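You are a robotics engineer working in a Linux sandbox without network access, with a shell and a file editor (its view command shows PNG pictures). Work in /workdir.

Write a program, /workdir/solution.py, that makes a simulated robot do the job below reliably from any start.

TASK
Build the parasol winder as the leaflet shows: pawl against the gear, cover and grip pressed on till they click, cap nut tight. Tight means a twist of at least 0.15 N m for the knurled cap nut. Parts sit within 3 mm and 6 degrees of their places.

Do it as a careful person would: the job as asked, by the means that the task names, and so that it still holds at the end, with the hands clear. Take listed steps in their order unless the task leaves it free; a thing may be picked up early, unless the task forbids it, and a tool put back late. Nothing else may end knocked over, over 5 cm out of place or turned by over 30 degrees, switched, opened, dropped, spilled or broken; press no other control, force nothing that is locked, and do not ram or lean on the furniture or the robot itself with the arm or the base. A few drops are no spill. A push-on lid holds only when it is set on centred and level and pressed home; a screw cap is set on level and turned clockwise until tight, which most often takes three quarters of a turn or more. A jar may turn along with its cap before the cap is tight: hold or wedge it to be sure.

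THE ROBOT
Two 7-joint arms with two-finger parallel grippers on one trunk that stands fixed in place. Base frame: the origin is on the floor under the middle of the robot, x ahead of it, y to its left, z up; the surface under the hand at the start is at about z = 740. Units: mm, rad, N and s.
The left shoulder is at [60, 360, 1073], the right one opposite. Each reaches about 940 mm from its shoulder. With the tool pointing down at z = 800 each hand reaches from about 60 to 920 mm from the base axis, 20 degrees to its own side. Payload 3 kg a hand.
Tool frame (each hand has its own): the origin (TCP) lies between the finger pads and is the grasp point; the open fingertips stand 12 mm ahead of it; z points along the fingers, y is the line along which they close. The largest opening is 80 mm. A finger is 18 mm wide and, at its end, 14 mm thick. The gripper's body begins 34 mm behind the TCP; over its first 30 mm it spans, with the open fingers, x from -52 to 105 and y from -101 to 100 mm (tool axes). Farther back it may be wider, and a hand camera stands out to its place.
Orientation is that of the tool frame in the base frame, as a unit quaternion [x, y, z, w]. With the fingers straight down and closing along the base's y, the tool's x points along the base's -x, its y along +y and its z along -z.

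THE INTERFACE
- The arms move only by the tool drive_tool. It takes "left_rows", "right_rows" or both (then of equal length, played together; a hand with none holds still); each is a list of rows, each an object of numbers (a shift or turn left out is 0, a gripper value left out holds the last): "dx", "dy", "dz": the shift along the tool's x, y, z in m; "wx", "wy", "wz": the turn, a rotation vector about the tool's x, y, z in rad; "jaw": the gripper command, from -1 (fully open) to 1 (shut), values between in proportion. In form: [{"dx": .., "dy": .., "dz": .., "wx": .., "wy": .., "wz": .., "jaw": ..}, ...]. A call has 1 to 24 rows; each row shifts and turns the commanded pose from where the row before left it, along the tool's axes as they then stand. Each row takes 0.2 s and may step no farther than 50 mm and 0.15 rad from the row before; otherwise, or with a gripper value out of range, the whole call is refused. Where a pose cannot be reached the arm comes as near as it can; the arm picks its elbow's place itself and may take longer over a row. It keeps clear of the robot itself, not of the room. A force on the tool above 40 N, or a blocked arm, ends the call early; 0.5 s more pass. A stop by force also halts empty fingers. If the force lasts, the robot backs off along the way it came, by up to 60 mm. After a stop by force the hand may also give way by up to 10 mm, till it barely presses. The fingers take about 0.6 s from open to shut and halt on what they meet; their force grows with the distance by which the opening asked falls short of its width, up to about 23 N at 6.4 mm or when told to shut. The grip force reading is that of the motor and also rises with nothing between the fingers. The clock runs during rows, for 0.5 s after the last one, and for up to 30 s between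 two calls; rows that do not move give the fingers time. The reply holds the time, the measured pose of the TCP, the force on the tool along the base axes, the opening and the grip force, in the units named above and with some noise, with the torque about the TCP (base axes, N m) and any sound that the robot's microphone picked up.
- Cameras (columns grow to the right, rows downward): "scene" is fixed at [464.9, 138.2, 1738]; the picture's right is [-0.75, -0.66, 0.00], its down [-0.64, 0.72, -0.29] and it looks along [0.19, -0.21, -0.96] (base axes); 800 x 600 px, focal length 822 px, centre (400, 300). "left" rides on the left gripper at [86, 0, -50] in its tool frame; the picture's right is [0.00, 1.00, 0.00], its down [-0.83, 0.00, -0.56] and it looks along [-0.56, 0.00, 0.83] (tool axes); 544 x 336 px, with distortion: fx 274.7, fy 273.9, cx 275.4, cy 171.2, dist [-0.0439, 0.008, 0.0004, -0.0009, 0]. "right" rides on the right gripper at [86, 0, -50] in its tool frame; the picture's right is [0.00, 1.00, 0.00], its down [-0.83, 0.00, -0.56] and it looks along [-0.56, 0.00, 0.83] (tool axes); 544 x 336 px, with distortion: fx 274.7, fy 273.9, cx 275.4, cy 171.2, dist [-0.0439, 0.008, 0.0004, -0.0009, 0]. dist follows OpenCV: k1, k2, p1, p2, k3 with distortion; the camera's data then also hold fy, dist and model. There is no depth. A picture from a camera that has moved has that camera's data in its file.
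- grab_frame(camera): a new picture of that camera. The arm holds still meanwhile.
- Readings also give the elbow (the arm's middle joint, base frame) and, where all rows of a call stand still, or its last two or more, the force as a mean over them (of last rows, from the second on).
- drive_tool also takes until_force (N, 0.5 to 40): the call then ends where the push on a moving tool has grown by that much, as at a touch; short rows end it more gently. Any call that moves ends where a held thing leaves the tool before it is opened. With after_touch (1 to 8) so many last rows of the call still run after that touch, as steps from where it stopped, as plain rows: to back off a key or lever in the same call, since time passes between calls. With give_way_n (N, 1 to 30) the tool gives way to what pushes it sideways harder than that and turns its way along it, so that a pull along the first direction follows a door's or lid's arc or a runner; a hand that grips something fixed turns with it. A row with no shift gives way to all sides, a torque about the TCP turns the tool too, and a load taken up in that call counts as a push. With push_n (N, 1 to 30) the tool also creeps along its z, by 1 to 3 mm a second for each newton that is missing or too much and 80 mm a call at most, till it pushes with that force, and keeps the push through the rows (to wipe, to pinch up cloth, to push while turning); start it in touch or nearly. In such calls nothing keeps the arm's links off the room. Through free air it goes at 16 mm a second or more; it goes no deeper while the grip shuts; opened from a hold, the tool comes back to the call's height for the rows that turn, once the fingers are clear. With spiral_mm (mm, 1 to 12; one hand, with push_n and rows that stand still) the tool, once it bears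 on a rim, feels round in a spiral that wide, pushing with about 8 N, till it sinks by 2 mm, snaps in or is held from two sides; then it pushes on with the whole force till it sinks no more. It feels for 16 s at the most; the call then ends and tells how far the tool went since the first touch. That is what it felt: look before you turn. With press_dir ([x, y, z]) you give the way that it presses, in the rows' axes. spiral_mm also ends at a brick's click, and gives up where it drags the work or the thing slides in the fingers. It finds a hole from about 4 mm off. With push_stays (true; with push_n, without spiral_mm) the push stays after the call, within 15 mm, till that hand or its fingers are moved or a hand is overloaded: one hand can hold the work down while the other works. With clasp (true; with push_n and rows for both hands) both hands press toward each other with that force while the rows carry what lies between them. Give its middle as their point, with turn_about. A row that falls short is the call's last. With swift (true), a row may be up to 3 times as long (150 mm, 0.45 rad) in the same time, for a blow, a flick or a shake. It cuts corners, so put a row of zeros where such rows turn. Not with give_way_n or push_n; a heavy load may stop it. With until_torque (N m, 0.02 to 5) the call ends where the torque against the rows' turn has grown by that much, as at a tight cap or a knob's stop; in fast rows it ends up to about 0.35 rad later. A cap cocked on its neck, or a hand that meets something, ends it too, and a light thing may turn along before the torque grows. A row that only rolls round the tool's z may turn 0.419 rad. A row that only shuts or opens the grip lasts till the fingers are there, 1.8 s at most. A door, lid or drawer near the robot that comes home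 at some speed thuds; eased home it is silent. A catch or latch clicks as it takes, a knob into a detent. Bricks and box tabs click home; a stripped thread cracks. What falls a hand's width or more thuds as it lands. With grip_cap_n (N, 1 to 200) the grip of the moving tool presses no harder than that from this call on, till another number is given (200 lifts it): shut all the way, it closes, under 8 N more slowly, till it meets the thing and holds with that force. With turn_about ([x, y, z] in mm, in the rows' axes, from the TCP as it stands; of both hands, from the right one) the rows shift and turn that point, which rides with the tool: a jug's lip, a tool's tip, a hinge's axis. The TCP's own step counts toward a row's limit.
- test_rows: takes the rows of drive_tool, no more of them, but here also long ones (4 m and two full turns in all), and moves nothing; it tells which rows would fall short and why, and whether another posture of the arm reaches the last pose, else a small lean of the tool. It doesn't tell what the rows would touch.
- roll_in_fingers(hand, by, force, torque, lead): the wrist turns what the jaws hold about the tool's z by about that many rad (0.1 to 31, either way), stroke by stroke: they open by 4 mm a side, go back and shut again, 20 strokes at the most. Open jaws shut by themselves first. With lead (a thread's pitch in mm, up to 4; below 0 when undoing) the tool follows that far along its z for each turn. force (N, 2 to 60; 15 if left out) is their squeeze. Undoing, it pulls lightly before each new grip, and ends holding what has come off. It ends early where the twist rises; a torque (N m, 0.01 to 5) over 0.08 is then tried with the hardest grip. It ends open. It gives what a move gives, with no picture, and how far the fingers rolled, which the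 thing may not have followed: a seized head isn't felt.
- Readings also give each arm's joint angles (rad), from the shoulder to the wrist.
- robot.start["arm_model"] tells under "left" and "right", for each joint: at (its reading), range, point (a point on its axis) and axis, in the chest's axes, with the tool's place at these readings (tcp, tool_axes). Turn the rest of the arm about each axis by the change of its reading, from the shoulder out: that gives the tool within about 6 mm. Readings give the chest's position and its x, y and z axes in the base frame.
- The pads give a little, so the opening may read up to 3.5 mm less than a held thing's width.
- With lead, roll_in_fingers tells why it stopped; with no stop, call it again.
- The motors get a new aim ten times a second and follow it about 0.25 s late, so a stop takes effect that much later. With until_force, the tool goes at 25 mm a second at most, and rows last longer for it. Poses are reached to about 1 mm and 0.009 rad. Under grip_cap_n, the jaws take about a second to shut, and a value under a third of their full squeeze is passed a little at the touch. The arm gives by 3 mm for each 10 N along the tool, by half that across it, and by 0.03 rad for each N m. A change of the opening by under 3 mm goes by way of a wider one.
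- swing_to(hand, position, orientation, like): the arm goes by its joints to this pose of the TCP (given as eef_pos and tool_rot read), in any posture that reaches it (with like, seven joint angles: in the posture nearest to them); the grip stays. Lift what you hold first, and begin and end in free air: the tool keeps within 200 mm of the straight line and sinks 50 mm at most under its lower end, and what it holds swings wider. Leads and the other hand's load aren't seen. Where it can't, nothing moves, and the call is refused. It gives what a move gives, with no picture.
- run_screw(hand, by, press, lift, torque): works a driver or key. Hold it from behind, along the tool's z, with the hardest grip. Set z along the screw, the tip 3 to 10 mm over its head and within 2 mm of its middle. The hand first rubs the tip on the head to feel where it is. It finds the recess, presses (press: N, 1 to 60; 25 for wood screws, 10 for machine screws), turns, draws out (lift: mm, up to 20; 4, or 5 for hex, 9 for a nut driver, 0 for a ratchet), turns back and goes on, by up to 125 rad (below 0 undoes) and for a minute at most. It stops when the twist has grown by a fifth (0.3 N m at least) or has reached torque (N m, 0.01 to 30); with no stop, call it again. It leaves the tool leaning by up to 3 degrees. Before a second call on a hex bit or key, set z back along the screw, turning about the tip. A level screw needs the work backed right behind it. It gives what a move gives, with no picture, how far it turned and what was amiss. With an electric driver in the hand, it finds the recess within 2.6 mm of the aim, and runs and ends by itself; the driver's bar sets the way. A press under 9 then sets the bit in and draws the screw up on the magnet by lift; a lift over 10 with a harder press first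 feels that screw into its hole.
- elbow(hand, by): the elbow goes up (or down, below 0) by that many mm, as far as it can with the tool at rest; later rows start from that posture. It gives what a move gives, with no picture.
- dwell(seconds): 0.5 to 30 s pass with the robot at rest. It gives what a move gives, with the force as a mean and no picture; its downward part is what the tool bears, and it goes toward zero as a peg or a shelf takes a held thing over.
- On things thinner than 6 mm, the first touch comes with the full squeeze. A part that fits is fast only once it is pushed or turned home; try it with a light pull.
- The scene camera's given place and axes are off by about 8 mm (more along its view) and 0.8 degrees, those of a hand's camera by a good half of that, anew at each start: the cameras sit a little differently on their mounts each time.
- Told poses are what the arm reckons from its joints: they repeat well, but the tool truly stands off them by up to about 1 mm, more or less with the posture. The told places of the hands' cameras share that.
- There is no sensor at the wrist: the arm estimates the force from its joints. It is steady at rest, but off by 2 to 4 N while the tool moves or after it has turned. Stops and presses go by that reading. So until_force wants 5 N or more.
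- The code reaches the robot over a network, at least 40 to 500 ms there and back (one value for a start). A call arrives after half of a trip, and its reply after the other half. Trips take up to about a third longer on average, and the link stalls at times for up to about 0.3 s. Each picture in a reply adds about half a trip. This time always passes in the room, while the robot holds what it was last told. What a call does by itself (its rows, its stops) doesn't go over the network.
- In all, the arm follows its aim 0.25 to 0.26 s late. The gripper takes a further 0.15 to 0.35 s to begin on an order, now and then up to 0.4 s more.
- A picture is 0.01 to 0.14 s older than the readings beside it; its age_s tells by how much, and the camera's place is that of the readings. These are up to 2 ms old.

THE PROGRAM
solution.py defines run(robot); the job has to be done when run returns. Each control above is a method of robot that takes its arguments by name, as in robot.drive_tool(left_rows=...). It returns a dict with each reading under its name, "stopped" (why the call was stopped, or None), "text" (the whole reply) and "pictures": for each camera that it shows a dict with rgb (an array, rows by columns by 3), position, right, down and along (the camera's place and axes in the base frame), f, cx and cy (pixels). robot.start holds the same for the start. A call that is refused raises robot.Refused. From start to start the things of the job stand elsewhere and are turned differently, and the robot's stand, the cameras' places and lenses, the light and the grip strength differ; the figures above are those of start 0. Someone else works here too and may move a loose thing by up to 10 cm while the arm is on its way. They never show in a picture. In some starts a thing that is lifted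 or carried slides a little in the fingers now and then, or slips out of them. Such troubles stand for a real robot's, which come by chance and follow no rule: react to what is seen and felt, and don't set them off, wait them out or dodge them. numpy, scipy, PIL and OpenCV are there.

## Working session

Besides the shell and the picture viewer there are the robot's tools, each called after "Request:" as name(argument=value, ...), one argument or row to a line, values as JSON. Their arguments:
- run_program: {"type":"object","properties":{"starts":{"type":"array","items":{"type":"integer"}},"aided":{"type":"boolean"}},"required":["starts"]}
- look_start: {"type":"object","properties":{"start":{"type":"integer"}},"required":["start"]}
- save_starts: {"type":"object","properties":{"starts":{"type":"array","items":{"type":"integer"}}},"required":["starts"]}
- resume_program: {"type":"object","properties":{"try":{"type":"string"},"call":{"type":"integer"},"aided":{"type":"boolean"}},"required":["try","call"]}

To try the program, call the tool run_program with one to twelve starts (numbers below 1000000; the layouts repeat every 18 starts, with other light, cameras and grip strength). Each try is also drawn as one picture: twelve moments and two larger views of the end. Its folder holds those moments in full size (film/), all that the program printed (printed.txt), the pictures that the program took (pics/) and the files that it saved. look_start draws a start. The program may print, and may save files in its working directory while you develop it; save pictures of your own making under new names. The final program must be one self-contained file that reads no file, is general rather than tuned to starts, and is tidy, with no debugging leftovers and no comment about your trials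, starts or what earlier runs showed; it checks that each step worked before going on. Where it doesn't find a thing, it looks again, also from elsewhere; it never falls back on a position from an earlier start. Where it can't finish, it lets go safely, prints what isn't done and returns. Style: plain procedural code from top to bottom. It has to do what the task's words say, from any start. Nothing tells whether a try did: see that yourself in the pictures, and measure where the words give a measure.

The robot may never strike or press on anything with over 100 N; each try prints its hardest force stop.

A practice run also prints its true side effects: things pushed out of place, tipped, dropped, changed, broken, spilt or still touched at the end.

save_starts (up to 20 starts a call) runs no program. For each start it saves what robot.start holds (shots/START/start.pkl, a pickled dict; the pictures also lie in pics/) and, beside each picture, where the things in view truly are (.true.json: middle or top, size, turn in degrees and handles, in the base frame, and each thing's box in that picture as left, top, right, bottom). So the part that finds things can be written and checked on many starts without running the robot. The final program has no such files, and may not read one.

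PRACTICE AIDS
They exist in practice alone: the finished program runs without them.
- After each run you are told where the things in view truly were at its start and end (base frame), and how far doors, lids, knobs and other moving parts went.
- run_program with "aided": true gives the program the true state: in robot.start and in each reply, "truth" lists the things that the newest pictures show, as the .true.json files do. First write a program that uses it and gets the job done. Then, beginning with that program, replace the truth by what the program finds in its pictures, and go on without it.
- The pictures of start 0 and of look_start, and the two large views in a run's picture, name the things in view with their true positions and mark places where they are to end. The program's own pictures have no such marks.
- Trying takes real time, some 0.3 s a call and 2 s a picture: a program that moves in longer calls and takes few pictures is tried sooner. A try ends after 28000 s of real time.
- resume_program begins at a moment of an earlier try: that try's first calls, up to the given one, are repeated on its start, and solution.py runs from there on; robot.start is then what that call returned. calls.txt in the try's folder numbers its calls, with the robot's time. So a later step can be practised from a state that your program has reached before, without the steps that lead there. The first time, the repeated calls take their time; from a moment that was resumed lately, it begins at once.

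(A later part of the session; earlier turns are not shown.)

```bash
cd /workdir; cat dev/p6*.py dev/dbg.py dev/show dev/sub.py dev/common.py; ls runs
```

```text
# ---------------------------------------------------------------- planning

# The ways to hold each part: its width there, the place along its x, the heights between which
# the pads touch it, and the hand's possible turns in degrees.
ANY_TURN = range(0, 360, 15)
HOLDS = {"bush": [(24, 0, 12, 18.6, ANY_TURN)],
         "spindle": [(11, 0, 48, 72, range(0, 360, 60))],
         "spool": [(38, 0, 8, 18, ANY_TURN), (38, 0, 12, 18, ANY_TURN)],
         "gear": [(40, 0, 1.5, 8, range(15, 360, 30)), (40, 0, 3.5, 8, range(15, 360, 30))],
         "pawl": [(14, -1, 2, 9, (0, 180)), (14, -1, 4, 9, (0, 180))],
         "spacer": [(23, 0, 4, 14, ANY_TURN), (23, 0, 8, 14, ANY_TURN), (23, 0, 0, 6, ANY_TURN)],
         "cover": [(58, 14, 34, 43, (0, 180))],
         "crank": [(24, 0, 4, 16, (-20, 0, 20, 160, 180, 200)), (24, 0, 11.2, 16, ANY_TURN),
                   (8, 60.3, 14, 27, ANY_TURN)],
         "nut": [(26, 0, 2, 10, range(0, 360, 18)), (26, 0, 5, 10, range(0, 360, 18))],
         "grip": [(22, 0, 14, 38, ANY_TURN), (22, 0, 26, 38, ANY_TURN)]}
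# Each part's place on the housing, and how far above it the part first meets the others and is let go.
SEATS = {"bush": (shift(-18, 0, 44.6), 12, 4), "spindle": (shift(-18, 0, 47.4), 16, 0),
         "spool": (shift(-18, 0, 67), 64, 14), "gear": (shift(-18, 0, 85), 46, 3),
         "pawl": (shift(20, 11, 85.3) @ turn(z=np.radians(229)), 9.5, 0), "spacer": (shift(-18, 0, 93), 38, 1),
         "cover": (shift(-18, 0, 56), 75, 0), "crank": (shift(-18, 0, 107), 24, 0),
         "nut": (shift(-18, 0, 123), 8, 0), "grip": (shift(42, 0, 117), 18, 0)}
HAND_BODY = np.array([[(-24, -101, -110), (24, 101, -34)], [(-52, -55, -220), (55, 55, -42)],
                      [(55, -20, -100), (106, 20, -30)]], float)
TRAVEL_HEIGHT = TABLE_HEIGHT + 205


def obstacles(*but):
    """Points on all known things."""
    clouds = [carry(pose, SHAPES[name]["edges"][:, :3]) for name, pose in world["poses"].items() if name not in but]
    if "leaflet" in world["poses"]:
        clouds.append(carry(world["poses"]["leaflet"], grid(216, 152, 8) + (0, 154, 3)))
    return np.vstack(clouds)


def clearance(pose, width, cloud):
    """The gap between the hand and the points of a cloud, up to 15; below 0 where it would touch the ground."""
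    boxes = np.vstack([finger_boxes(width), HAND_BODY])
    corners = carry(pose, box_corners(boxes))
    if (corners[..., 2] - ground(corners)).min() < 0.3:
        return -1.0
    points = carry(inv(pose), cloud[cloud[:, 2] > corners[..., 2].min() - 0.3])
    points = points[norm(points[:, :2], axis=1) < 125, None]
    return norm(np.maximum(np.maximum(boxes[:, 0] - points, points - boxes[:, 1]), 0), axis=2).min(initial=15)


def travel_pose(pose):
    return at_height(pose, max(pose[2, 3], TRAVEL_HEIGHT))


def in_reach(hand, *poses):
    return all(HANDS[hand] * pose[1, 3] > -230 and posture(hand, pose)[1] > 0.1 for pose in poses)


def grasps(name, pitches):
    """Poses of the tool in a part's frame, each with the part's width there and a cost."""
    rise = world["poses"][name][2, :2]
    for width, x, low, high, turns in HOLDS[name]:
        for spin in np.radians(turns) + (np.arctan2(rise[1], rise[0]) if turns is ANY_TURN else 0):
            for pitch in pitches:
                grasp = hand_pose((x, 0, (low + high) / 2), spin, pitch) @ shift(z=(high - low) / 2 - 12)
                yield grasp, width, 2 * abs(pitch) + 4 / (high - low)


def alike(name, pose):
    """The poses that look the same as this one."""
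    count = FOLDS[name] or 24
    return [pose @ turn(z=2 * np.pi * k / count) for k in range(count)]


def strain(hand, pose):
    """How far a pose is from the hand's easiest: on its own side, fingers down, wrist in mid range."""
    twist = wrist_yaw(hand, pose) - bearing(hand, pose) + HANDS[hand] * np.pi / 4
    return 0.03 * twist ** 2 + tilt_of(pose @ DOWN) + max(0, -HANDS[hand] * pose[1, 3]) / 300


def plan(name, pitches, goals_for):
    """The easiest way to move a part, or None; goals_for gives the poses to which a grasp may bring it."""
    cloud, picks = obstacles(name), []
    for grasp, width, cost in grasps(name, pitches):
        pose = world["poses"][name] @ grasp
        gap = clearance(pose, width + 6, cloud) if pose[2, 2] < -0.4 else 0
        if gap > 1.5:
            picks += [(cost + strain(hand, pose) + 5 / gap, hand, grasp, width, gap) for hand in HANDS]
    least, best = np.inf, None
    for cost, hand, grasp, width, room in sorted(picks, key=lambda pick: pick[0]):
        pose = world["poses"][name] @ grasp
        if cost + 0.5 > least:
            break
        if not in_reach(hand, pose, travel_pose(pose)):
            continue
        ends = [(clearance(goal @ grasp, width + 6, cloud), goal) for goal in goals_for(grasp)]
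        ends = [(cost + strain(hand, goal @ grasp) + 5 * tilt_of(goal) + 5 / gap, goal) for gap, goal in ends if gap > 1]
        for total, goal in sorted(ends, key=lambda end: end[0]):
            if total < least and in_reach(hand, goal @ grasp, travel_pose(goal @ grasp)):
                least, best = total, {"hand": hand, "grasp": grasp, "goal": goal, "width": width,
                                      "opening": width + 6 + min(room - 1.5, 8)}
    return best


def plan_fitting(name):
    """A move to the part's place, with the hand close enough to the bore to push the part home."""
    seat, _, drop = SEATS[name]
    goals = alike(name, world["poses"]["housing"] @ shift(z=drop) @ seat)
    return plan(name, (0, -0.17, 0.17, -0.35, 0.35), lambda grasp: goals if grasp[0, 3] < 25 else [])


def plan_setting_down(name):
    """A move to a free spot, where the part is let go upright, or so nearly that it drops flat, or else lying."""
    radius, size = SHAPES[name]["span"] / 2, np.ptp(SHAPES[name]["corners"], axis=0)
    spots = carry(world["poses"]["board"], grid(270, 170, 15) - (0, 50, 0))
    spots = spots[abs(beyond_board(spots).max(1)) > radius + 20]
    room = spatial.KDTree(obstacles(name, "board")[:, :2]).query(spots[:, :2])[0]
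    spot = spots[(np.minimum(room, radius + 90) - norm(spots[:, :2] - (520, 0), axis=1) / 8).argmax()]
    now = tilt_of(world["poses"][name])
    most = min(0.5 * np.arctan2(size[1], size[2]), now / 3)
    tilts = np.unique(np.outer((-1, 1), (0, most / 2, most, min(now, 1.8) * (now > 1))).round(1))
    return plan(name, np.radians(range(-170, 181, 10)), lambda grasp: [
        set_down(name, turn(z=yaw) @ turn(*(tilt * grasp[:3, 1])), spot, ground(spot) + 1)
        for yaw in np.radians(ANY_TURN[::2]) for tilt in tilts])


def aimed(place, distance, yaw, pitch):
    """The tool pose at which its camera looks at a place."""
    return hand_pose(place, yaw, pitch) @ shift(*-carry(CAMERA, distance * UP))


def outlooks(hand, place, yaw, others=()):
    """Two poses, one on each side of a yaw, from which a hand's camera sees a place past the others."""
    cloud, poses = obstacles(), []
    for side in (-1, 1):
        tries = [(abs(swing - 0.6) + 2 * abs(pitch) + distance / 40, aimed(place, distance, yaw + side * swing, pitch))
                 for swing in np.arange(-2.4, 3, 0.3) for pitch in (0, 0.35, -0.3) for distance in (135, 165, 200)]
        for _, pose in sorted(tries, key=lambda entry: entry[0]):
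            eye = carry(pose, CAMERA[:3, 3])
            if (all(norm(eye - carry(other, CAMERA[:3, 3])) > 70 for other in poses)
                    and clearance(shift(z=-12) @ pose, 80, cloud) >= 15
                    and not any(hidden(shape, carry(inv(at), place + grid(8, 8, 8)), carry(inv(at), eye)).any()
                                for shape, at in others) and in_reach(hand, pose, travel_pose(pose))):
                poses.append(pose)
                break
    return poses


import pickle,time,traceback
NAMES={'bush':'small white bush','spindle':'winder spindle','spool':'cord spool','gear':'brass ratchet gear','pawl':'red pawl','spacer':'spacer sleeve','cover':'beige winder cover','crank':'crank arm','nut':'knurled cap nut','grip':'grey crank grip'}
SH=[]; STACK=[]; world['T']={}; world['n']=0; world['part']=None
np.set_printoptions(precision=2,suppress=True,linewidth=300)
def L(P):
    P=inv(world['poses']['housing'])@P
    return f'{P[:3,3].round(1)} yaw {np.degrees(yaw_of(P)):.1f} lean {np.degrees(np.arcsin(P[:2,2].clip(-1,1))).round(1)}'
def D(P): return f'{P[:3,3].round(1)} {np.degrees(turn_of(P)).round(1)}'
def tr(n):
    t=world['T'].get(NAMES.get(n)); c=world['T'].get('winder housing')
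    if not t or not c: return ''
    c=c['centre']
    return f"<{n} {-(t['centre'][1]-c[1]):.0f},{t['centre'][0]-c[0]:.0f} z{t['foot_top_z'][0]-751:.0f} y{(t['yaw']+90)%360:.0f} t{t.get('tilt')}>"
def say(*a): print(' '.join(' '.join(str(x) for x in a).split()),flush=True)
def hook(name,after=None,before=None):
    f=globals().get(name)
    if f is None: return
    def g(*a,**k):
        if before: before(*a,**k)
        STACK.append(name)
        try: r=f(*a,**k)
        finally: STACK.pop()
        if after: after(r,*a,**k)
        return r
    globals()[name]=g
def on_command(r,name,**k):
    world['n']+=1
    for t in r.get('truth') or []:
        o=world['T'].get(t['name'])
        if o and t['name']!=NAMES.get(world['part']) and norm(np.subtract(o['centre'],t['centre']))>4: say('!! MOVED',t['name'],o['centre'],t['centre'],t.get('tilt'),'call',world['n'],STACK)
        world['T'][t['name']]=t
    if name=='grab_frame':
        h=k['camera']; p=dict(r['pictures'][h]); p.update(tag='/'.join(STACK),part=world['part'],hand=h,n=world['n'],truth=r.get('truth'),w=float(reading(h,'gripper_width')),mount=world['mount'][h],poses=dict(world['poses'])); SH.append(p); return
    h='left' if 'left_rows' in k or k.get('hand')=='left' else 'right'
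    x=[l[:110] for l in r['text'].split('\n') if l and not l.startswith(('left_','right_','chest','time_s','left joints','right joints'))]
    if x or 'push_n' in k or name=='roll_in_fingers':
        say('  #',world['n'],STACK[-2:],h[0],carry(inv(world['poses'].get('housing',np.eye(4))),tool(h)[:3,3]).round(1),'F',reading(h,'ft_force'),'w',reading(h,'gripper_width'),x, *(('Fr',reading('right','ft_force'),'M',reading('left','moment')) if name=='roll_in_fingers' else ()))
hook('command',on_command)
def on_part(n,*a): world['part']=n
hook('attempt',before=lambda n,*a:(say('==',n,'call',world['n'],'t',world['reply']['time_s']),pickle.dump({k:v for k,v in world.items() if k not in('robot','reply')}|{'start':{k:v for k,v in world['robot'].start.items() if k in('arm_model','chest position','chest axes')}},open(f"w{world['n']}.pkl",'wb'))))
hook('calibrate',lambda r,*a:say('calib',r[1][:3,3],round(np.degrees(yaw_of(r[1])),2),round(r[2],2)))
hook('find_leaflet',lambda r,*a:say('leaflet',r is not None and L(r)))
hook('detect',lambda r,v,n:say('detect',n,r is not None and L(r@shift(*SHAPES[n]['middle'])),world.pop('sc',''),tr(n)))
hook('search',lambda r,v,n,*a:world.setdefault('sc',[]).append(float(round(r[0],2))) if 'detect' in STACK else say(' search',n,round(r[0],2),L(r[1]@shift(*SHAPES[n]['middle'])),tr(n)))
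hook('agreement',lambda r,*a:world.update(ag=round(r,2)))
hook('pick_up',lambda r,n,m:say(' picked',D(m['grasp']@r),'w',reading(m['hand'],'gripper_width'),'ag',world['ag']),lambda n,m:(on_part(n),say(' pick',n,m['hand'],'z',m['grasp'][2,3].round(),'pitch',tilt_of(m['grasp']@DOWN).round(2),'yaws',*[np.degrees(wrist_yaw(m['hand'],p@m['grasp'])).round() for p in(world['poses'][n],m['goal'])],'open',round(m['opening']-m['width']))))
hook('pose_in_hand',lambda r,v,n,h:(SH[-1].update(held=h),say(' inhand',(r@shift(*SHAPES[n]['middle'])-h@shift(*SHAPES[n]['middle']))[:3,3].round(1),np.degrees(turn_of(r@inv(h))).round(1),'ag',round(agreement([v],SHAPES[n],v['tool']@r),2),L(v['tool']@r@shift(*SHAPES[n]['middle'][:2])),tr(n))))
hook('look',lambda r,*a:say('  nut',tr('nut'),tr('crank'),tr('spindle')) if 'tighten_nut' in STACK else None)
hook('check_fitted',lambda r,h,n,*a:say(' CHECK',n,r and round(r,1),L(world['poses'][n]),'ag',world['ag'],tr(n),*((L(world['poses']['spindle']@shift(z=74)),tr('spindle')) if 'spindle' in world['fitted'] else ()),tr('gear') if n=='pawl' else ''))
for n in 'insert press put_down let_go swing_pawl tighten_nut locate survey find_winder rise travel'.split(): hook(n)
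_run=run
def run(robot):
    t0=time.time()
    try: _run(robot)
    except Exception: say(traceback.format_exc())
    say('END',world['fitted'],*[tr(n) for n in ORDER],round(time.time()-t0))
    pickle.dump(SH,open('shots.pkl','wb')); print('\n'*3000)
#!/bin/bash
grep -v '^$' runs/$1/printed.txt | sed -E "s/stopped in row [0-9]+ \((left|right) hand\): //g; s/the force on the tool changed by as much as was asked[^']*/TOUCH/; s/it sank and bears again[^']*/SANK/; s/the (left|right) tool went since the first touch/went/; s/'//g"
def sub(f,*pairs):
    f='/workdir/dev/'+f; s=open(f).read()
    for a,b in zip(pairs[::2],pairs[1::2]):
        assert a in s,a
        s=s.replace(a,b)
    open(f,'w').write(s)
def redef(f,name,text):
    import re
    f='/workdir/dev/'+f; s=open(f).read(); a=s.index('def '+name+'('); m=re.search(r'\n\n\n(?=\S)',s[a:])
    open(f,'w').write(s[:a]+text.strip('\n')+(s[a+m.start():] if m else '\n'))
import pickle,sys,glob,json,time,os
for f in sorted(glob.glob('/workdir/dev/p[0-9]*.py')): exec(compile(open(f).read(),f,'exec'))
np.set_printoptions(precision=2,suppress=True,linewidth=190)
DATA={int(d.split('start')[1]):d for d in sorted(glob.glob('/workdir/runs/006*')+glob.glob('/workdir/runs/007*'))}
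def load(s):
    sh=pickle.load(open(DATA[s]+'/shots.pkl','rb'))
    T={t['name']:t for p in sh for t in p['truth']}
    return sh,T
def overlay(v,shape,T,S=300,g=.7,others=(),pad=8):
    pts,px,n,o=seen_edges(v,shape,T,others)
    if len(px)==0: return np.zeros((S,S,3),np.uint8)
    c=(px.min(0)+px.max(0))/2; h=np.ptp(px,axis=0).max()/2+pad; s=S/2/h
    M=np.array([[-s,0,S/2+s*c[0]],[0,-s,S/2+s*c[1]]])
    a=cv2.warpAffine((255*(v['rgb']/255)**g).astype('u1'),M,(S,S),flags=cv2.INTER_CUBIC)
    for p,oo in zip(px@M[:,:2].T+M[:,2],o): cv2.circle(a,(int(p[0]*8),int(p[1]*8)),5,(0,255,0) if oo else (255,0,255),-1,cv2.LINE_AA,3)
    return a
def sheet(t,n,out='/tmp/m.png'):
    t=list(t)+[np.zeros_like(t[0])]*(-len(t)%n)
    cv2.imwrite(out,np.vstack([np.hstack(t[i:i+n]) for i in range(0,len(t),n)])[...,::-1])
def label(a,s):
    a=np.ascontiguousarray(a); cv2.putText(a,s,(2,12),0,.42,(0,0,0),3); cv2.putText(a,s,(2,12),0,.42,(255,255,0),1); return a
NAMES={'bush':'small white bush','spindle':'winder spindle','spool':'cord spool','gear':'brass ratchet gear','pawl':'red pawl','spacer':'spacer sleeve','cover':'beige winder cover','crank':'crank arm','nut':'knurled cap nut','grip':'grey crank grip'}
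002_start10
003_start12
005_start2
006_start0
006_start2
006_start5
007_start1
007_start13
007_start16
007_start17
007_start2
007_start3
007_start4
007_start6
007_start8
007_start9
008_start11
008_start12
008_start16
008_start7
009_start11
009_start12
009_start13
009_start2
009_start5
009_start7
```

```bash
cd /workdir; dev/show 009_start7 | grep -v 'nut <\|roll_in\|fingers rolled' | cut -c1-210
```

```text
calib [660.56 19.58 750.95] -89.89 0.42
calib [659.21 19.92 752.74] -90.33 0.35
leaflet [ 72.4 194.7 -10.7] yaw 2.5 lean [ 2.2 -62.9]
detect cover [-177.3 130.7 20.2] yaw -168.8 lean [ 0.2 -0.2] [0.46] <cover -177,131 z0 y191 t0>
detect spool [-272.7 27.7 8.9] yaw 95.9 lean [-0.1 0.1] [0.6] <spool -273,29 z0 y212 t0>
detect gear [ 178.2 -233.3 -6.7] yaw 109.8 lean [0. 0.] [0.3] <gear 176,-234 z-11 y198 t0>
detect pawl [211.9 37. 5.3] yaw 140.6 lean [-0. 0.] [0.46] <pawl 212,36 z0 y141 t0>
detect crank [-41.8 108.8 13.9] yaw 19.7 lean [-0. -0.1] [0.52] <crank -41,108 z0 y19 t0>
detect nut [157.1 74. 8.2] yaw 101.3 lean [-0. 0.] [0.42] <nut 157,73 z0 y62 t0>
detect bush [-326. 24.3 -1.9] yaw 92.8 lean [ 0. -0.] [0.56] <bush -326,26 z-11 y270 t0>
detect spindle [345. -5.7 32.6] yaw 124.3 lean [-0. -0.] [0.31, 0.08, 0.1, 0.09] <spindle 344,-7 z-11 y176 t0>
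detect grip [223.3 89. 18.6] yaw 98.2 lean [-0.1 0.1] [0.43, 0.08, 0.11, 0.11, 0.1, 0.25] <grip 223,88 z0 y230 t0>
detect spacer [ 54.3 115.1 7. ] yaw 90.7 lean [ 0. -0.] [0.44, 0.22, 0.12, 0.14, 0.36, 0.14] <spacer 55,114 z0 y31 t0>
== bush call 83 t 133.8
search bush 0.52 [-325.8 26.2 -1.8] yaw 88.4 lean [-0. -0.] <bush -326,26 z-11 y270 t0>
pick bush left z 24.0 pitch 0.0 yaws -60.0 -89.0 open 14
picked [ 0.5 -0.2 0.4] [0. 0.1 0.2] w 23.1 ag 0.6
# 102 [insert, travel] l [-83.3 5.7 195.2] F [-1.5 -1.7 2.4] w 0.0 [heard: thud, the held thing left the tool; the commanded pose is now the measured one]
Trying again: the left hand did not get where it should.
== bush call 108 t 211.7
detect bush [-194.5 14.3 9.2] yaw 89.1 lean [ 0. -0.] [0.57] <bush -195,15 z0 y318 t0>
search bush 0.61 [-194.7 14.7 9.6] yaw 91.8 lean [-0.1 -0. ] <bush -195,15 z0 y318 t0>
pick bush left z 24.0 pitch 0.0 yaws -67.0 -83.0 open 14
picked [ 0.1 0.3 -0. ] [-0. 0.2 0.1] w 22.8 ag 0.65
inhand [ 1.5 -1. -1.5] [-0. -0.5 -2.4] ag 0.53 [-18.3 0.1 69.6] yaw 77.6 lean [-0.4 0.1] <bush -18,0 z68 y301 t0>
CHECK bush 0.6 [-18.1 0.4 45.2] yaw 76.4 lean [ 0.4 -1. ] ag 0.64 <bush -19,0 z45 y298 t0>
== spindle call 193 t 339.4
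search spindle 0.49 [344. -4.5 31.3] yaw 115.8 lean [-0. -0.1] <spindle 344,-7 z-11 y176 t0>
pick spindle right z 60.0 pitch 0.0 yaws 25.0 90.0 open 14
picked [-0.8 0.7 0. ] [ 0.2 -0.1 -0.1] w 10.5 ag 0.55
inhand [ 0.4 -1. -2.1] [ 0.2 0.2 -0.7] ag 0.43 [-16.2 1.3 78.8] yaw -179.1 lean [-0.2 -0.5] <spindle -18,1 z76 y240 t0>
# 215 [attempt, insert] r [-20. 1.1 107.6] F [ 1.9 -2. -0.6] w 10.5 [TOUCH]
# 216 [insert, press] r [-20.2 2.2 106.9] F [-4.1 1.5 3. ] w 10.5 [went: [1.3, 0.5, -0.7]]
CHECK spindle 0.9 [-18. 0.9 48.3] yaw 177.6 lean [-0. -0.2] ag 0.44 <spindle -18,1 z47 y239 t0>
== spool call 227 t 420.0
search spool 0.41 [-273.1 29. 9.8] yaw 92.9 lean [-0.1 0. ] <spool -273,29 z0 y212 t0>
pick spool left z 24.0 pitch 0.0 yaws -46.0 -79.0 open 14
picked [ 0.7 0.4 -1.1] [-0.3 0.1 0. ] w 36.0 ag 0.59
inhand [ 0.1 -1.5 -0.2] [-0.1 -0.1 0.1] ag 0.52 [-17.1 -0. 144.3] yaw 57.7 lean [-0.6 -0.2] <spool -18,0 z143 y177 t0>
CHECK spool 0.5 [-18.5 0.1 67.5] yaw 58.3 lean [-0.5 -1.4] ag 0.52 <spool -19,0 z67 y177 t0> [-18.4 0.1 122.2] yaw 176.7 lean [-0. 0.1] <spindle -19,0 z47 y237 t0>
== gear call 261 t 485.5
search gear 0.48 [ 177.5 -233.3 -7.3] yaw 138.6 lean [-0.1 0. ] <gear 176,-234 z-11 y198 t0>
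pick gear right z 16.0 pitch 0.0 yaws 93.0 75.0 open 14
picked [-0.2 -0.1 0.6] [-0. -0. 0.2] w 37.4 ag 0.56
inhand [-1.1 -0.6 -0.4] [-0. 0.8 -0.2] ag 0.46 [-18.7 -0.3 143.4] yaw 117.2 lean [-0.6 -0. ] <gear -19,0 z143 y177 t0>
CHECK gear 0.1 [-19. -0.1 85.1] yaw 116.7 lean [-0.5 0.5] ag 0.44 <gear -19,0 z85 y177 t0> [-18.7 -0.1 122.1] yaw 176.4 lean [ 0. -0.] <spindle -19,0 z47 y237 t0>
== pawl call 294 t 550.9
search pawl 0.42 [211.8 37.3 4.6] yaw 140.8 lean [ 0. -0.] <pawl 212,36 z0 y141 t0>
pick pawl right z 14.0 pitch 0.0 yaws 50.0 139.0 open 14
picked [0. 0.1 0.3] [-0. -0.1 0.1] w 12.9 ag 0.62
inhand [-0.1 -1.1 -2. ] [-0. 0.2 2.7] ag 0.34 [ 15.8 4.8 108.5] yaw -133.9 lean [-0.2 -0.5] <pawl 14,4 z106 y225 t1>
# 315 [attempt, insert] r [20.3 13.7 98.6] F [ 3. -2.2 1.1] w 12.9 [TOUCH]
CHECK pawl -0.5 [20.4 11.1 84.8] yaw -151.4 lean [-0.1 0. ] ag 0.59 <pawl 13,7 z85 y210 t0> [-19.4 0.4 122. ] yaw 178.3 lean [0.1 0.4] <spindle -19,1 z47 y238 t0> <gear -20,1 z85 y178 t0>
== spacer call 329 t 615.3
search spacer 0.27 [ 54.5 114.4 7. ] yaw 88.3 lean [0. 0.] <spacer 55,114 z0 y31 t0>
detect spacer [ 54.5 114.4 7. ] yaw 87.3 lean [0. 0.] [0.27] <spacer 55,114 z0 y31 t0>
Trying again: the spacer is not where it was seen.
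== spacer call 341 t 637.3
search spacer 0.32 [ 54.3 114.4 6.9] yaw 91.7 lean [0. 0.] <spacer 55,114 z0 y31 t0>
pick spacer right z 16.0 pitch 0.0 yaws 145.0 83.0 open 13
picked [-0.1 -0. 0.4] [ 0. -0.1 0.1] w 21.7 ag 0.46
inhand [-1.2 -0.6 -0.4] [-0. -0.1 -0.3] ag 0.54 [-19.5 -0.2 143.6] yaw 30.7 lean [ 0.1 -0.2] <spacer -19,0 z143 y331 t0>
CHECK spacer 0.6 [-18.9 -0. 93.6] yaw 30.2 lean [ 0.1 -1.5] ag 0.57 <spacer -19,0 z93 y330 t0> [-19.1 0.2 121.9] yaw 177.9 lean [0.2 0.3] <spindle -19,1 z47 y238 t0>
== cover call 374 t 702.4
search cover 0.43 [-176.6 131.3 21.8] yaw -169.1 lean [-0.3 -0.1] <cover -177,131 z0 y191 t0>
pick cover left z 46.0 pitch 0.17 yaws 101.0 -90.0 open 14
picked [-0.3 -0.1 0. ] [0. 0.1 0.1] w 57.7 ag 0.65
inhand [-1. -0.1 -1.4] [ 0.1 -0.2 -1.6] ag 0.32 [ 1. 2. 143.9] yaw 2.1 lean [-0.3 -0.5] <cover 1,1 z142 y0 t0>
# 398 [attempt, insert] l [ -6.1 -1. 107.2] F [-2.3 -0.5 2. ] w 57.7 [TOUCH]
# 399 [insert, press] l [ -4.3 -0.4 102.2] F [-1.9 -0.9 2.5] w 57.7 [went: [0.9, -2.2, -4.7], heard: snap, SANK]
# 400 [attempt, press] l [ -4.2 -0.2 102.2] F [-10.1 5.7 23.9] w 57.7 []
CHECK cover -0.2 [-17.9 -0. 55.8] yaw -0.0 lean [-0.4 -0.4] ag 0.54 <cover -0,0 z56 y0 t0> [-19.1 0.2 121.9] yaw -179.3 lean [0.3 0.3] <spindle -19,0 z47 y238 t0>
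== crank call 411 t 785.2
search crank 0.27 [-41. 108.5 13.5] yaw 19.4 lean [-0.1 -0. ] <crank -41,108 z0 y19 t0>
detect crank [-41. 108.5 13.5] yaw 19.4 lean [-0.1 -0. ] [0.27] <crank -41,108 z0 y19 t0>
Trying again: the crank is not where it was seen.
== crank call 424 t 813.4
search crank 0.29 [-41. 108.7 13.5] yaw 19.4 lean [-0.1 -0. ] <crank -41,108 z0 y19 t0>
pick crank left z 23.0 pitch 0.0 yaws -151.0 -171.0 open 14
picked [-0.8 0.1 -0.2] [-0.2 -0.1 0. ] w 22.8 ag 0.55
inhand [-0.8 -0. -0.9] [-0.2 1. 0.8] ag 0.47 [ 11.1 1. 143.7] yaw -0.0 lean [-0.2 -1.1] <crank 11,1 z142 y359 t2>
CHECK crank 0.1 [-18.9 0.6 107.1] yaw -0.9 lean [ 1.7 -0.3] ag 0.56 <crank 10,0 z105 y359 t2> [-19. 0.4 121.9] yaw -179.3 lean [0.3 0.4] <spindle -19,1 z47 y238 t0>
== nut call 457 t 874.4
search nut 0.36 [156.7 74. 7.1] yaw 98.4 lean [-0. -0.] <nut 157,73 z0 y62 t0>
pick nut right z 14.0 pitch 0.0 yaws 152.0 54.0 open 14
picked [ 0.2 -0.1 -0.7] [-0. -0. 0.1] w 24.5 ag 0.48
inhand [-0.6 -0.6 0.2] [ 0. 0.4 -3.7] ag 0.34 [-19.1 0.1 143.7] yaw 4.2 lean [-0.4 0.2] <nut -19,0 z143 y337 t0>
# 479 [attempt, insert] r [-19.6 0.8 145.2] F [-0.3 2.5 1.1] w 24.5 [TOUCH]
CHECK nut 0.4 [-17.8 1.7 123.4] yaw -5.2 lean [0.4 0.9] ag 0.47 <nut -18,1 z123 y246 t0> [-19. 0.4 121.9] yaw -179.3 lean [0.3 0.4] <spindle -18,1 z47 y233 t0>
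== grip call 642 t 1456.4
search grip 0.31 [222.5 90. 17.6] yaw 92.9 lean [-0. -0.1] <grip 223,87 z0 y230 t0>
pick grip right z 26.0 pitch 0.0 yaws 63.0 60.0 open 14
picked [-0.6 -0.5 -0.6] [-0.3 -0.1 -0.1] w 21.3 ag 0.33
inhand [ 1.3 -0.6 1.3] [-0.1 -0.2 0.1] ag 0.26 [ 44.3 -1.5 145.9] yaw 90.1 lean [-0.1 -0.1] <grip 42,-1 z148 y226 t0>
# 663 [attempt, insert] r [ 40.7 1.7 157.5] F [ 0.5 -1.1 -0.9] w 21.3 [TOUCH]
!! MOVED crank arm [662.0, 10.0, 872.0] [663.0, 6.0, 870.0] 4 call 664 [attempt, insert, press]
!! MOVED knurled cap nut [662.0, 39.0, 882.0] [663.0, 34.0, 882.0] 4 call 664 [attempt, insert, press]
# 664 [insert, press] r [ 46.3 3.1 138. ] F [ 1.2 -5.8 7.9] w 21.3 [went: [0.8, -5.1, -4.3], heard: snap, pop]
# 665 [attempt, press] r [ 47.1 5.3 137. ] F [-0.8 -8.9 24.6] w 21.3 []
CHECK grip -1.1 [ 43.1 2.1 115.9] yaw 90.3 lean [-0.6 3.6] ag 0.44 <grip 42,4 z116 y225 t1> [-19. 0.4 121.9] yaw -179.3 lean [0.3 0.4] <spindle -18,1 z47 y237 t1>
END [bush, spindle, spool, gear, pawl, spacer, cover, crank, nut, grip] <bush -19,1 z45 y286 t0> <spindle -18,1 z47 y237 t1> <spool -19,1 z67 y175 t1> <gear -18,1 z85 y171 t0> <pawl 13,7 z85 y210 t0> <spacer -1
```

```bash
cd /workdir; ls runs/009_start11 | head -30; sed -n '570,580p' runs/009_start11/calls.txt | cut -c1-250; dev/show 009_start11 | tail -32 | cut -c1-260
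```

```text
calls.txt
film
film.png
pics
printed.txt
shots.pkl
solution.py
w118.pkl
w151.pkl
w185.pkl
w218.pkl
w253.pkl
w286.pkl
w321.pkl
w353.pkl
w532.pkl
w542.pkl
w550.pkl
w83.pkl
570 1278.8 s drive_tool
571 1279.9 s dwell
572 1280.0 s grab_frame
573 1282.2 s drive_tool
574 1283.3 s dwell
575 1283.4 s grab_frame
576 1287.1 s drive_tool
577 1287.9 s drive_tool
578 1289.7 s drive_tool
579 1291.0 s drive_tool
580 1291.8 s drive_tool
# 549 [let_go, rise] r [ 489.2 -209.5 273.2] F [3.8 2. 0.7] w 38.2 [hardest press of base, trunk or arm so far: 33 N, stops so far: 4]
# 550 [let_go, rise] r [ 489.2 -209.4 273.1] F [3.5 1.7 0.2] w 38.2 [hardest press of base, trunk or arm so far: 33 N, stops so far: 4]
== nut call 550 t 1255.0
# 551 [survey, travel] r [ 488.8 -210.1 249. ] F [ 3.5 2.6 -0.1] w 38.2 [hardest press of base, trunk or arm so far: 33 N, stops so far: 4]
# 552 [survey, travel] l [-220.5 -210. 178.4] F [ 0.5 -0.4 0.4] w 79.6 [hardest press of base, trunk or arm so far: 33 N, stops so far: 4]
# 553 [survey, look] r [ 489. -209.9 248.8] F [4.5 2.7 1.5] w 38.2 [hardest press of base, trunk or arm so far: 33 N, stops so far: 4]
# 555 [survey, travel] l [-220.9 -89.8 178.7] F [ 0.5 1. -0.2] w 79.6 [hardest press of base, trunk or arm so far: 33 N, stops so far: 4]
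# 556 [survey, look] r [ 488.9 -209.8 248.8] F [ 3.2 1.7 -0.3] w 38.2 [hardest press of base, trunk or arm so far: 33 N, stops so far: 4]
# 558 [survey, travel] l [-220.9 29.7 178.2] F [-0.3 1.1 0.4] w 79.6 [hardest press of base, trunk or arm so far: 33 N, stops so far: 4]
# 559 [survey, look] r [ 488.9 -209.8 248.8] F [4.7 3.7 1. ] w 38.2 [hardest press of base, trunk or arm so far: 33 N, stops so far: 4]
# 561 [survey, travel] l [-221.4 139.9 179. ] F [ 1. -0.1 -0.2] w 79.6 [hardest press of base, trunk or arm so far: 33 N, stops so far: 4]
# 562 [survey, look] r [ 488.9 -209.8 248.9] F [3.8 1.8 1. ] w 38.2 [hardest press of base, trunk or arm so far: 33 N, stops so far: 4]
# 564 [survey, travel] l [-21.3 139.4 178.9] F [1.4 1.1 0.1] w 79.6 [hardest press of base, trunk or arm so far: 33 N, stops so far: 4]
# 565 [survey, look] r [ 489.2 -210. 248.8] F [5.3 3. 0.6] w 38.2 [hardest press of base, trunk or arm so far: 33 N, stops so far: 4]
# 567 [survey, travel] l [-21.4 30.2 179.1] F [0.6 0.6 0.3] w 79.6 [hardest press of base, trunk or arm so far: 33 N, stops so far: 4]
# 568 [survey, look] r [ 488.8 -209.8 248.9] F [3.7 2. 0.2] w 38.2 [hardest press of base, trunk or arm so far: 33 N, stops so far: 4]
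# 570 [survey, travel] l [ -21.2 -110.1 178.1] F [1.1 0.8 0.2] w 79.6 [hardest press of base, trunk or arm so far: 33 N, stops so far: 4]
# 571 [survey, look] r [ 489. -209.9 248.8] F [5.6 1.5 0.5] w 38.2 [hardest press of base, trunk or arm so far: 33 N, stops so far: 4]
# 573 [survey, travel] l [ -20.5 -250.3 178.7] F [1.5 1. 0.2] w 79.6 [hardest press of base, trunk or arm so far: 33 N, stops so far: 4]
# 574 [survey, look] r [ 488.9 -209.8 248.8] F [3.7 3. 0.6] w 38.2 [hardest press of base, trunk or arm so far: 33 N, stops so far: 4]
# 576 [survey, travel] l [-122.2 -241.3 211.6] F [0.6 0.1 0.4] w 79.6 [the left forearm leant on something, up to 121 N, hardest press of base, trunk or arm so far: 120 N, stops so far: 5, the arm was blocked; the commanded pose is now the measured one]
Trying again: the left hand did not get where it should.
# 577 [let_go] l [-122. -240.9 211.5] F [0.7 0.2 0. ] w 79.6 [the left forearm leant on something, up to 6 N, hardest press of base, trunk or arm so far: 120 N, stops so far: 5]
# 578 [let_go, rise] l [-119.6 -241.5 235.8] F [ 1.8 0.4 -0.6] w 79.6 [the left forearm leant on something, up to 39 N, hardest press of base, trunk or arm so far: 120 N, stops so far: 5]
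# 579 [let_go, rise] l [-119.9 -242.5 236.2] F [ 2.2 -0.7 -0.1] w 79.6 [the left forearm leant on something, up to 42 N, hardest press of base, trunk or arm so far: 120 N, stops so far: 6, the arm was blocked (forearm on something outside); the commanded pose 
# 580 [let_go] r [ 488.8 -209.4 249.5] F [5. 1.6 0. ] w 45.4 [the left forearm leant on something, up to 32 N, hardest press of base, trunk or arm so far: 120 N, stops so far: 7, the arm was blocked (forearm on something outside); the commanded pose is now th]
# 581 [let_go, rise] r [ 488.1 -209.2 274.5] F [4.5 2.4 0.5] w 45.4 [hardest press of base, trunk or arm so far: 120 N, stops so far: 7]
# 582 [let_go, rise] r [ 488.6 -209.4 274.3] F [4.7 2.3 0.4] w 45.4 [hardest press of base, trunk or arm so far: 120 N, stops so far: 7]
Not done: the nut could not be fitted.
# 583 [travel] l [-121.3 -241.7 236.2] F [ 2.4 -0.9 1.4] w 79.6 [the left forearm leant on something, up to 12 N, hardest press of base, trunk or arm so far: 120 N, stops so far: 8, the arm was blocked (forearm on something outside); the commanded pose is now 
Traceback (most recent call last): File "solution.py", line 1225, in run try: _run(robot) ~~~~^^^^^^^ File "solution.py", line 1169, in run park(hand) ~~~~^^^^^^ File "solution.py", line 879, in park travel(hand, pose) ~~~~~~^^^^^^^^^^^^ File "solution.py", li
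END [bush, spindle, spool, gear, pawl, spacer, cover, crank] <bush -19,1 z45 y165 t0> <spindle -18,1 z47 y173 t0> <spool -19,1 z67 y111 t0> <gear -18,1 z85 y49 t0> <pawl 14,6 z85 y220 t0> <spacer -18,1 z93 y165 t0> <cover -0,0 z56 y0 t0> <crank 10,0 z107 y358 
```

```bash
cd /workdir; dev/show 009_start11 | grep -v 'nut <\|roll_in\|fingers rolled' | sed -n '/== nut/,$p' | head -24 | cut -c1-300; ls runs/009_start11/film; ls runs/009_start11/pics | tail -5
```

```text
== nut call 353 t 666.3
search nut 0.44 [159.5 41.4 7.2] yaw 107.6 lean [-0. -0.] <nut 160,40 z0 y180 t0>
pick nut right z 14.0 pitch 0.0 yaws 125.0 90.0 open 14
picked [-0.3 0.3 0.3] [-0. -0. 0.1] w 24.8 ag 0.59
inhand [-0.6 -0.4 -0.1] [ 0. 0.4 -2.3] ag 0.35 [-19.3 -1.3 143.7] yaw 74.5 lean [-0.5 0. ] <nut -19,-1 z143 y144 t0>
# 375 [attempt, insert] r [-19. 0.4 144.3] F [ 1.4 1.3 -0.2] w 24.8 [TOUCH]
# 526 [tighten_nut, travel] l [-235.3 -141.1 228.7] F [ 0.7 -0.3 0.1] w 39.6 [the left forearm leant on something, up to 59 N, stops so far: 1, the arm was blocked (forearm on something outside); the commanded pose is now t]
Trying again: the left hand did not get where it should.
# 527 [let_go] l [-235.7 -141.6 228.7] F [0.9 0.1 0.3] w 46.4 [the left forearm leant on something, up to 19 N, stops so far: 1]
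# 528 [let_go, rise] l [-234.1 -141.8 247.9] F [ 1.1 0.3 -0.8] w 46.4 [the left forearm leant on something, up to 37 N, hardest press of base, trunk or arm so far: 33 N, stops so far: 2, the arm was blocked (forearm on something outside); the commanded pose is now th]
# 529 [let_go, rise] l [-234.1 -141.7 247.9] F [ 1.1 0.3 -0.7] w 46.4 [the left forearm leant on something, up to 28 N, hardest press of base, trunk or arm so far: 33 N, stops so far: 2]
# 530 [let_go] r [ 47.9 1.5 118.4] F [ 0.3 -0.5 -0.2] w 24.5 [the left forearm leant on something, up to 29 N, hardest press of base, trunk or arm so far: 33 N, stops so far: 2]
# 531 [let_go, rise] r [ 47.9 1.9 143.6] F [-1.2 -1.2 1.1] w 24.5 [the left forearm leant on something, up to 29 N, hardest press of base, trunk or arm so far: 33 N, stops so far: 2]
# 532 [let_go, rise] r [ 48.1 1.7 193.5] F [-0.6 0.2 -0.6] w 24.5 [the left forearm leant on something, up to 29 N, hardest press of base, trunk or arm so far: 33 N, stops so far: 2]
== nut call 532 t 1228.5
# 533 [survey, travel] r [ 490.8 -205.3 248.7] F [5.1 2.8 1.3] w 24.5 [the left forearm leant on something, up to 29 N, hardest press of base, trunk or arm so far: 33 N, stops so far: 2]
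# 534 [attempt, survey] l [-235. -140.9 248.3] F [ 1.4 0.2 -0.1] w 46.4 [the left forearm leant on something, up to 22 N, hardest press of base, trunk or arm so far: 33 N, stops so far: 2]
# 535 [attempt, survey] l [-234.7 -141.3 247.9] F [1.4 0.1 0.4] w 79.6 [the left forearm leant on something, up to 23 N, hardest press of base, trunk or arm so far: 33 N, stops so far: 2]
# 536 [survey, travel] l [-235. -143.3 246.3] F [1.5 0.3 1. ] w 79.6 [the left forearm leant on something, up to 25 N, hardest press of base, trunk or arm so far: 33 N, stops so far: 3, the arm was blocked; the commanded pose is now the measured one]
Trying again: the left hand did not get where it should.
# 537 [let_go] l [-235. -143.3 246.2] F [1.6 0.3 0.8] w 79.6 [the left forearm leant on something, up to 7 N, hardest press of base, trunk or arm so far: 33 N, stops so far: 3]
# 538 [let_go, rise] l [-234.1 -143.6 271. ] F [0.8 0.3 0.3] w 79.6 [the left forearm leant on something, up to 19 N, hardest press of base, trunk or arm so far: 33 N, stops so far: 3]
# 539 [let_go, rise] l [-234.2 -143.5 271. ] F [0.9 0.3 0.4] w 79.6 [the left forearm leant on something, up to 12 N, hardest press of base, trunk or arm so far: 33 N, stops so far: 3]
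# 540 [let_go] r [ 489.6 -209.3 248.9] F [4.5 1.5 0.6] w 31.3 [the left forearm leant on something, up to 12 N, hardest press of base, trunk or arm so far: 33 N, stops so far: 3]
00_0s.png
01_41s.png
02_81s.png
03_123s.png
04_212s.png
05_303s.png
06_422s.png
07_582s.png
08_802s.png
09_945s.png
10_1121s.png
11_1296s.png
625_left.png
628_left.json
628_left.png
631_left.json
631_left.png
```

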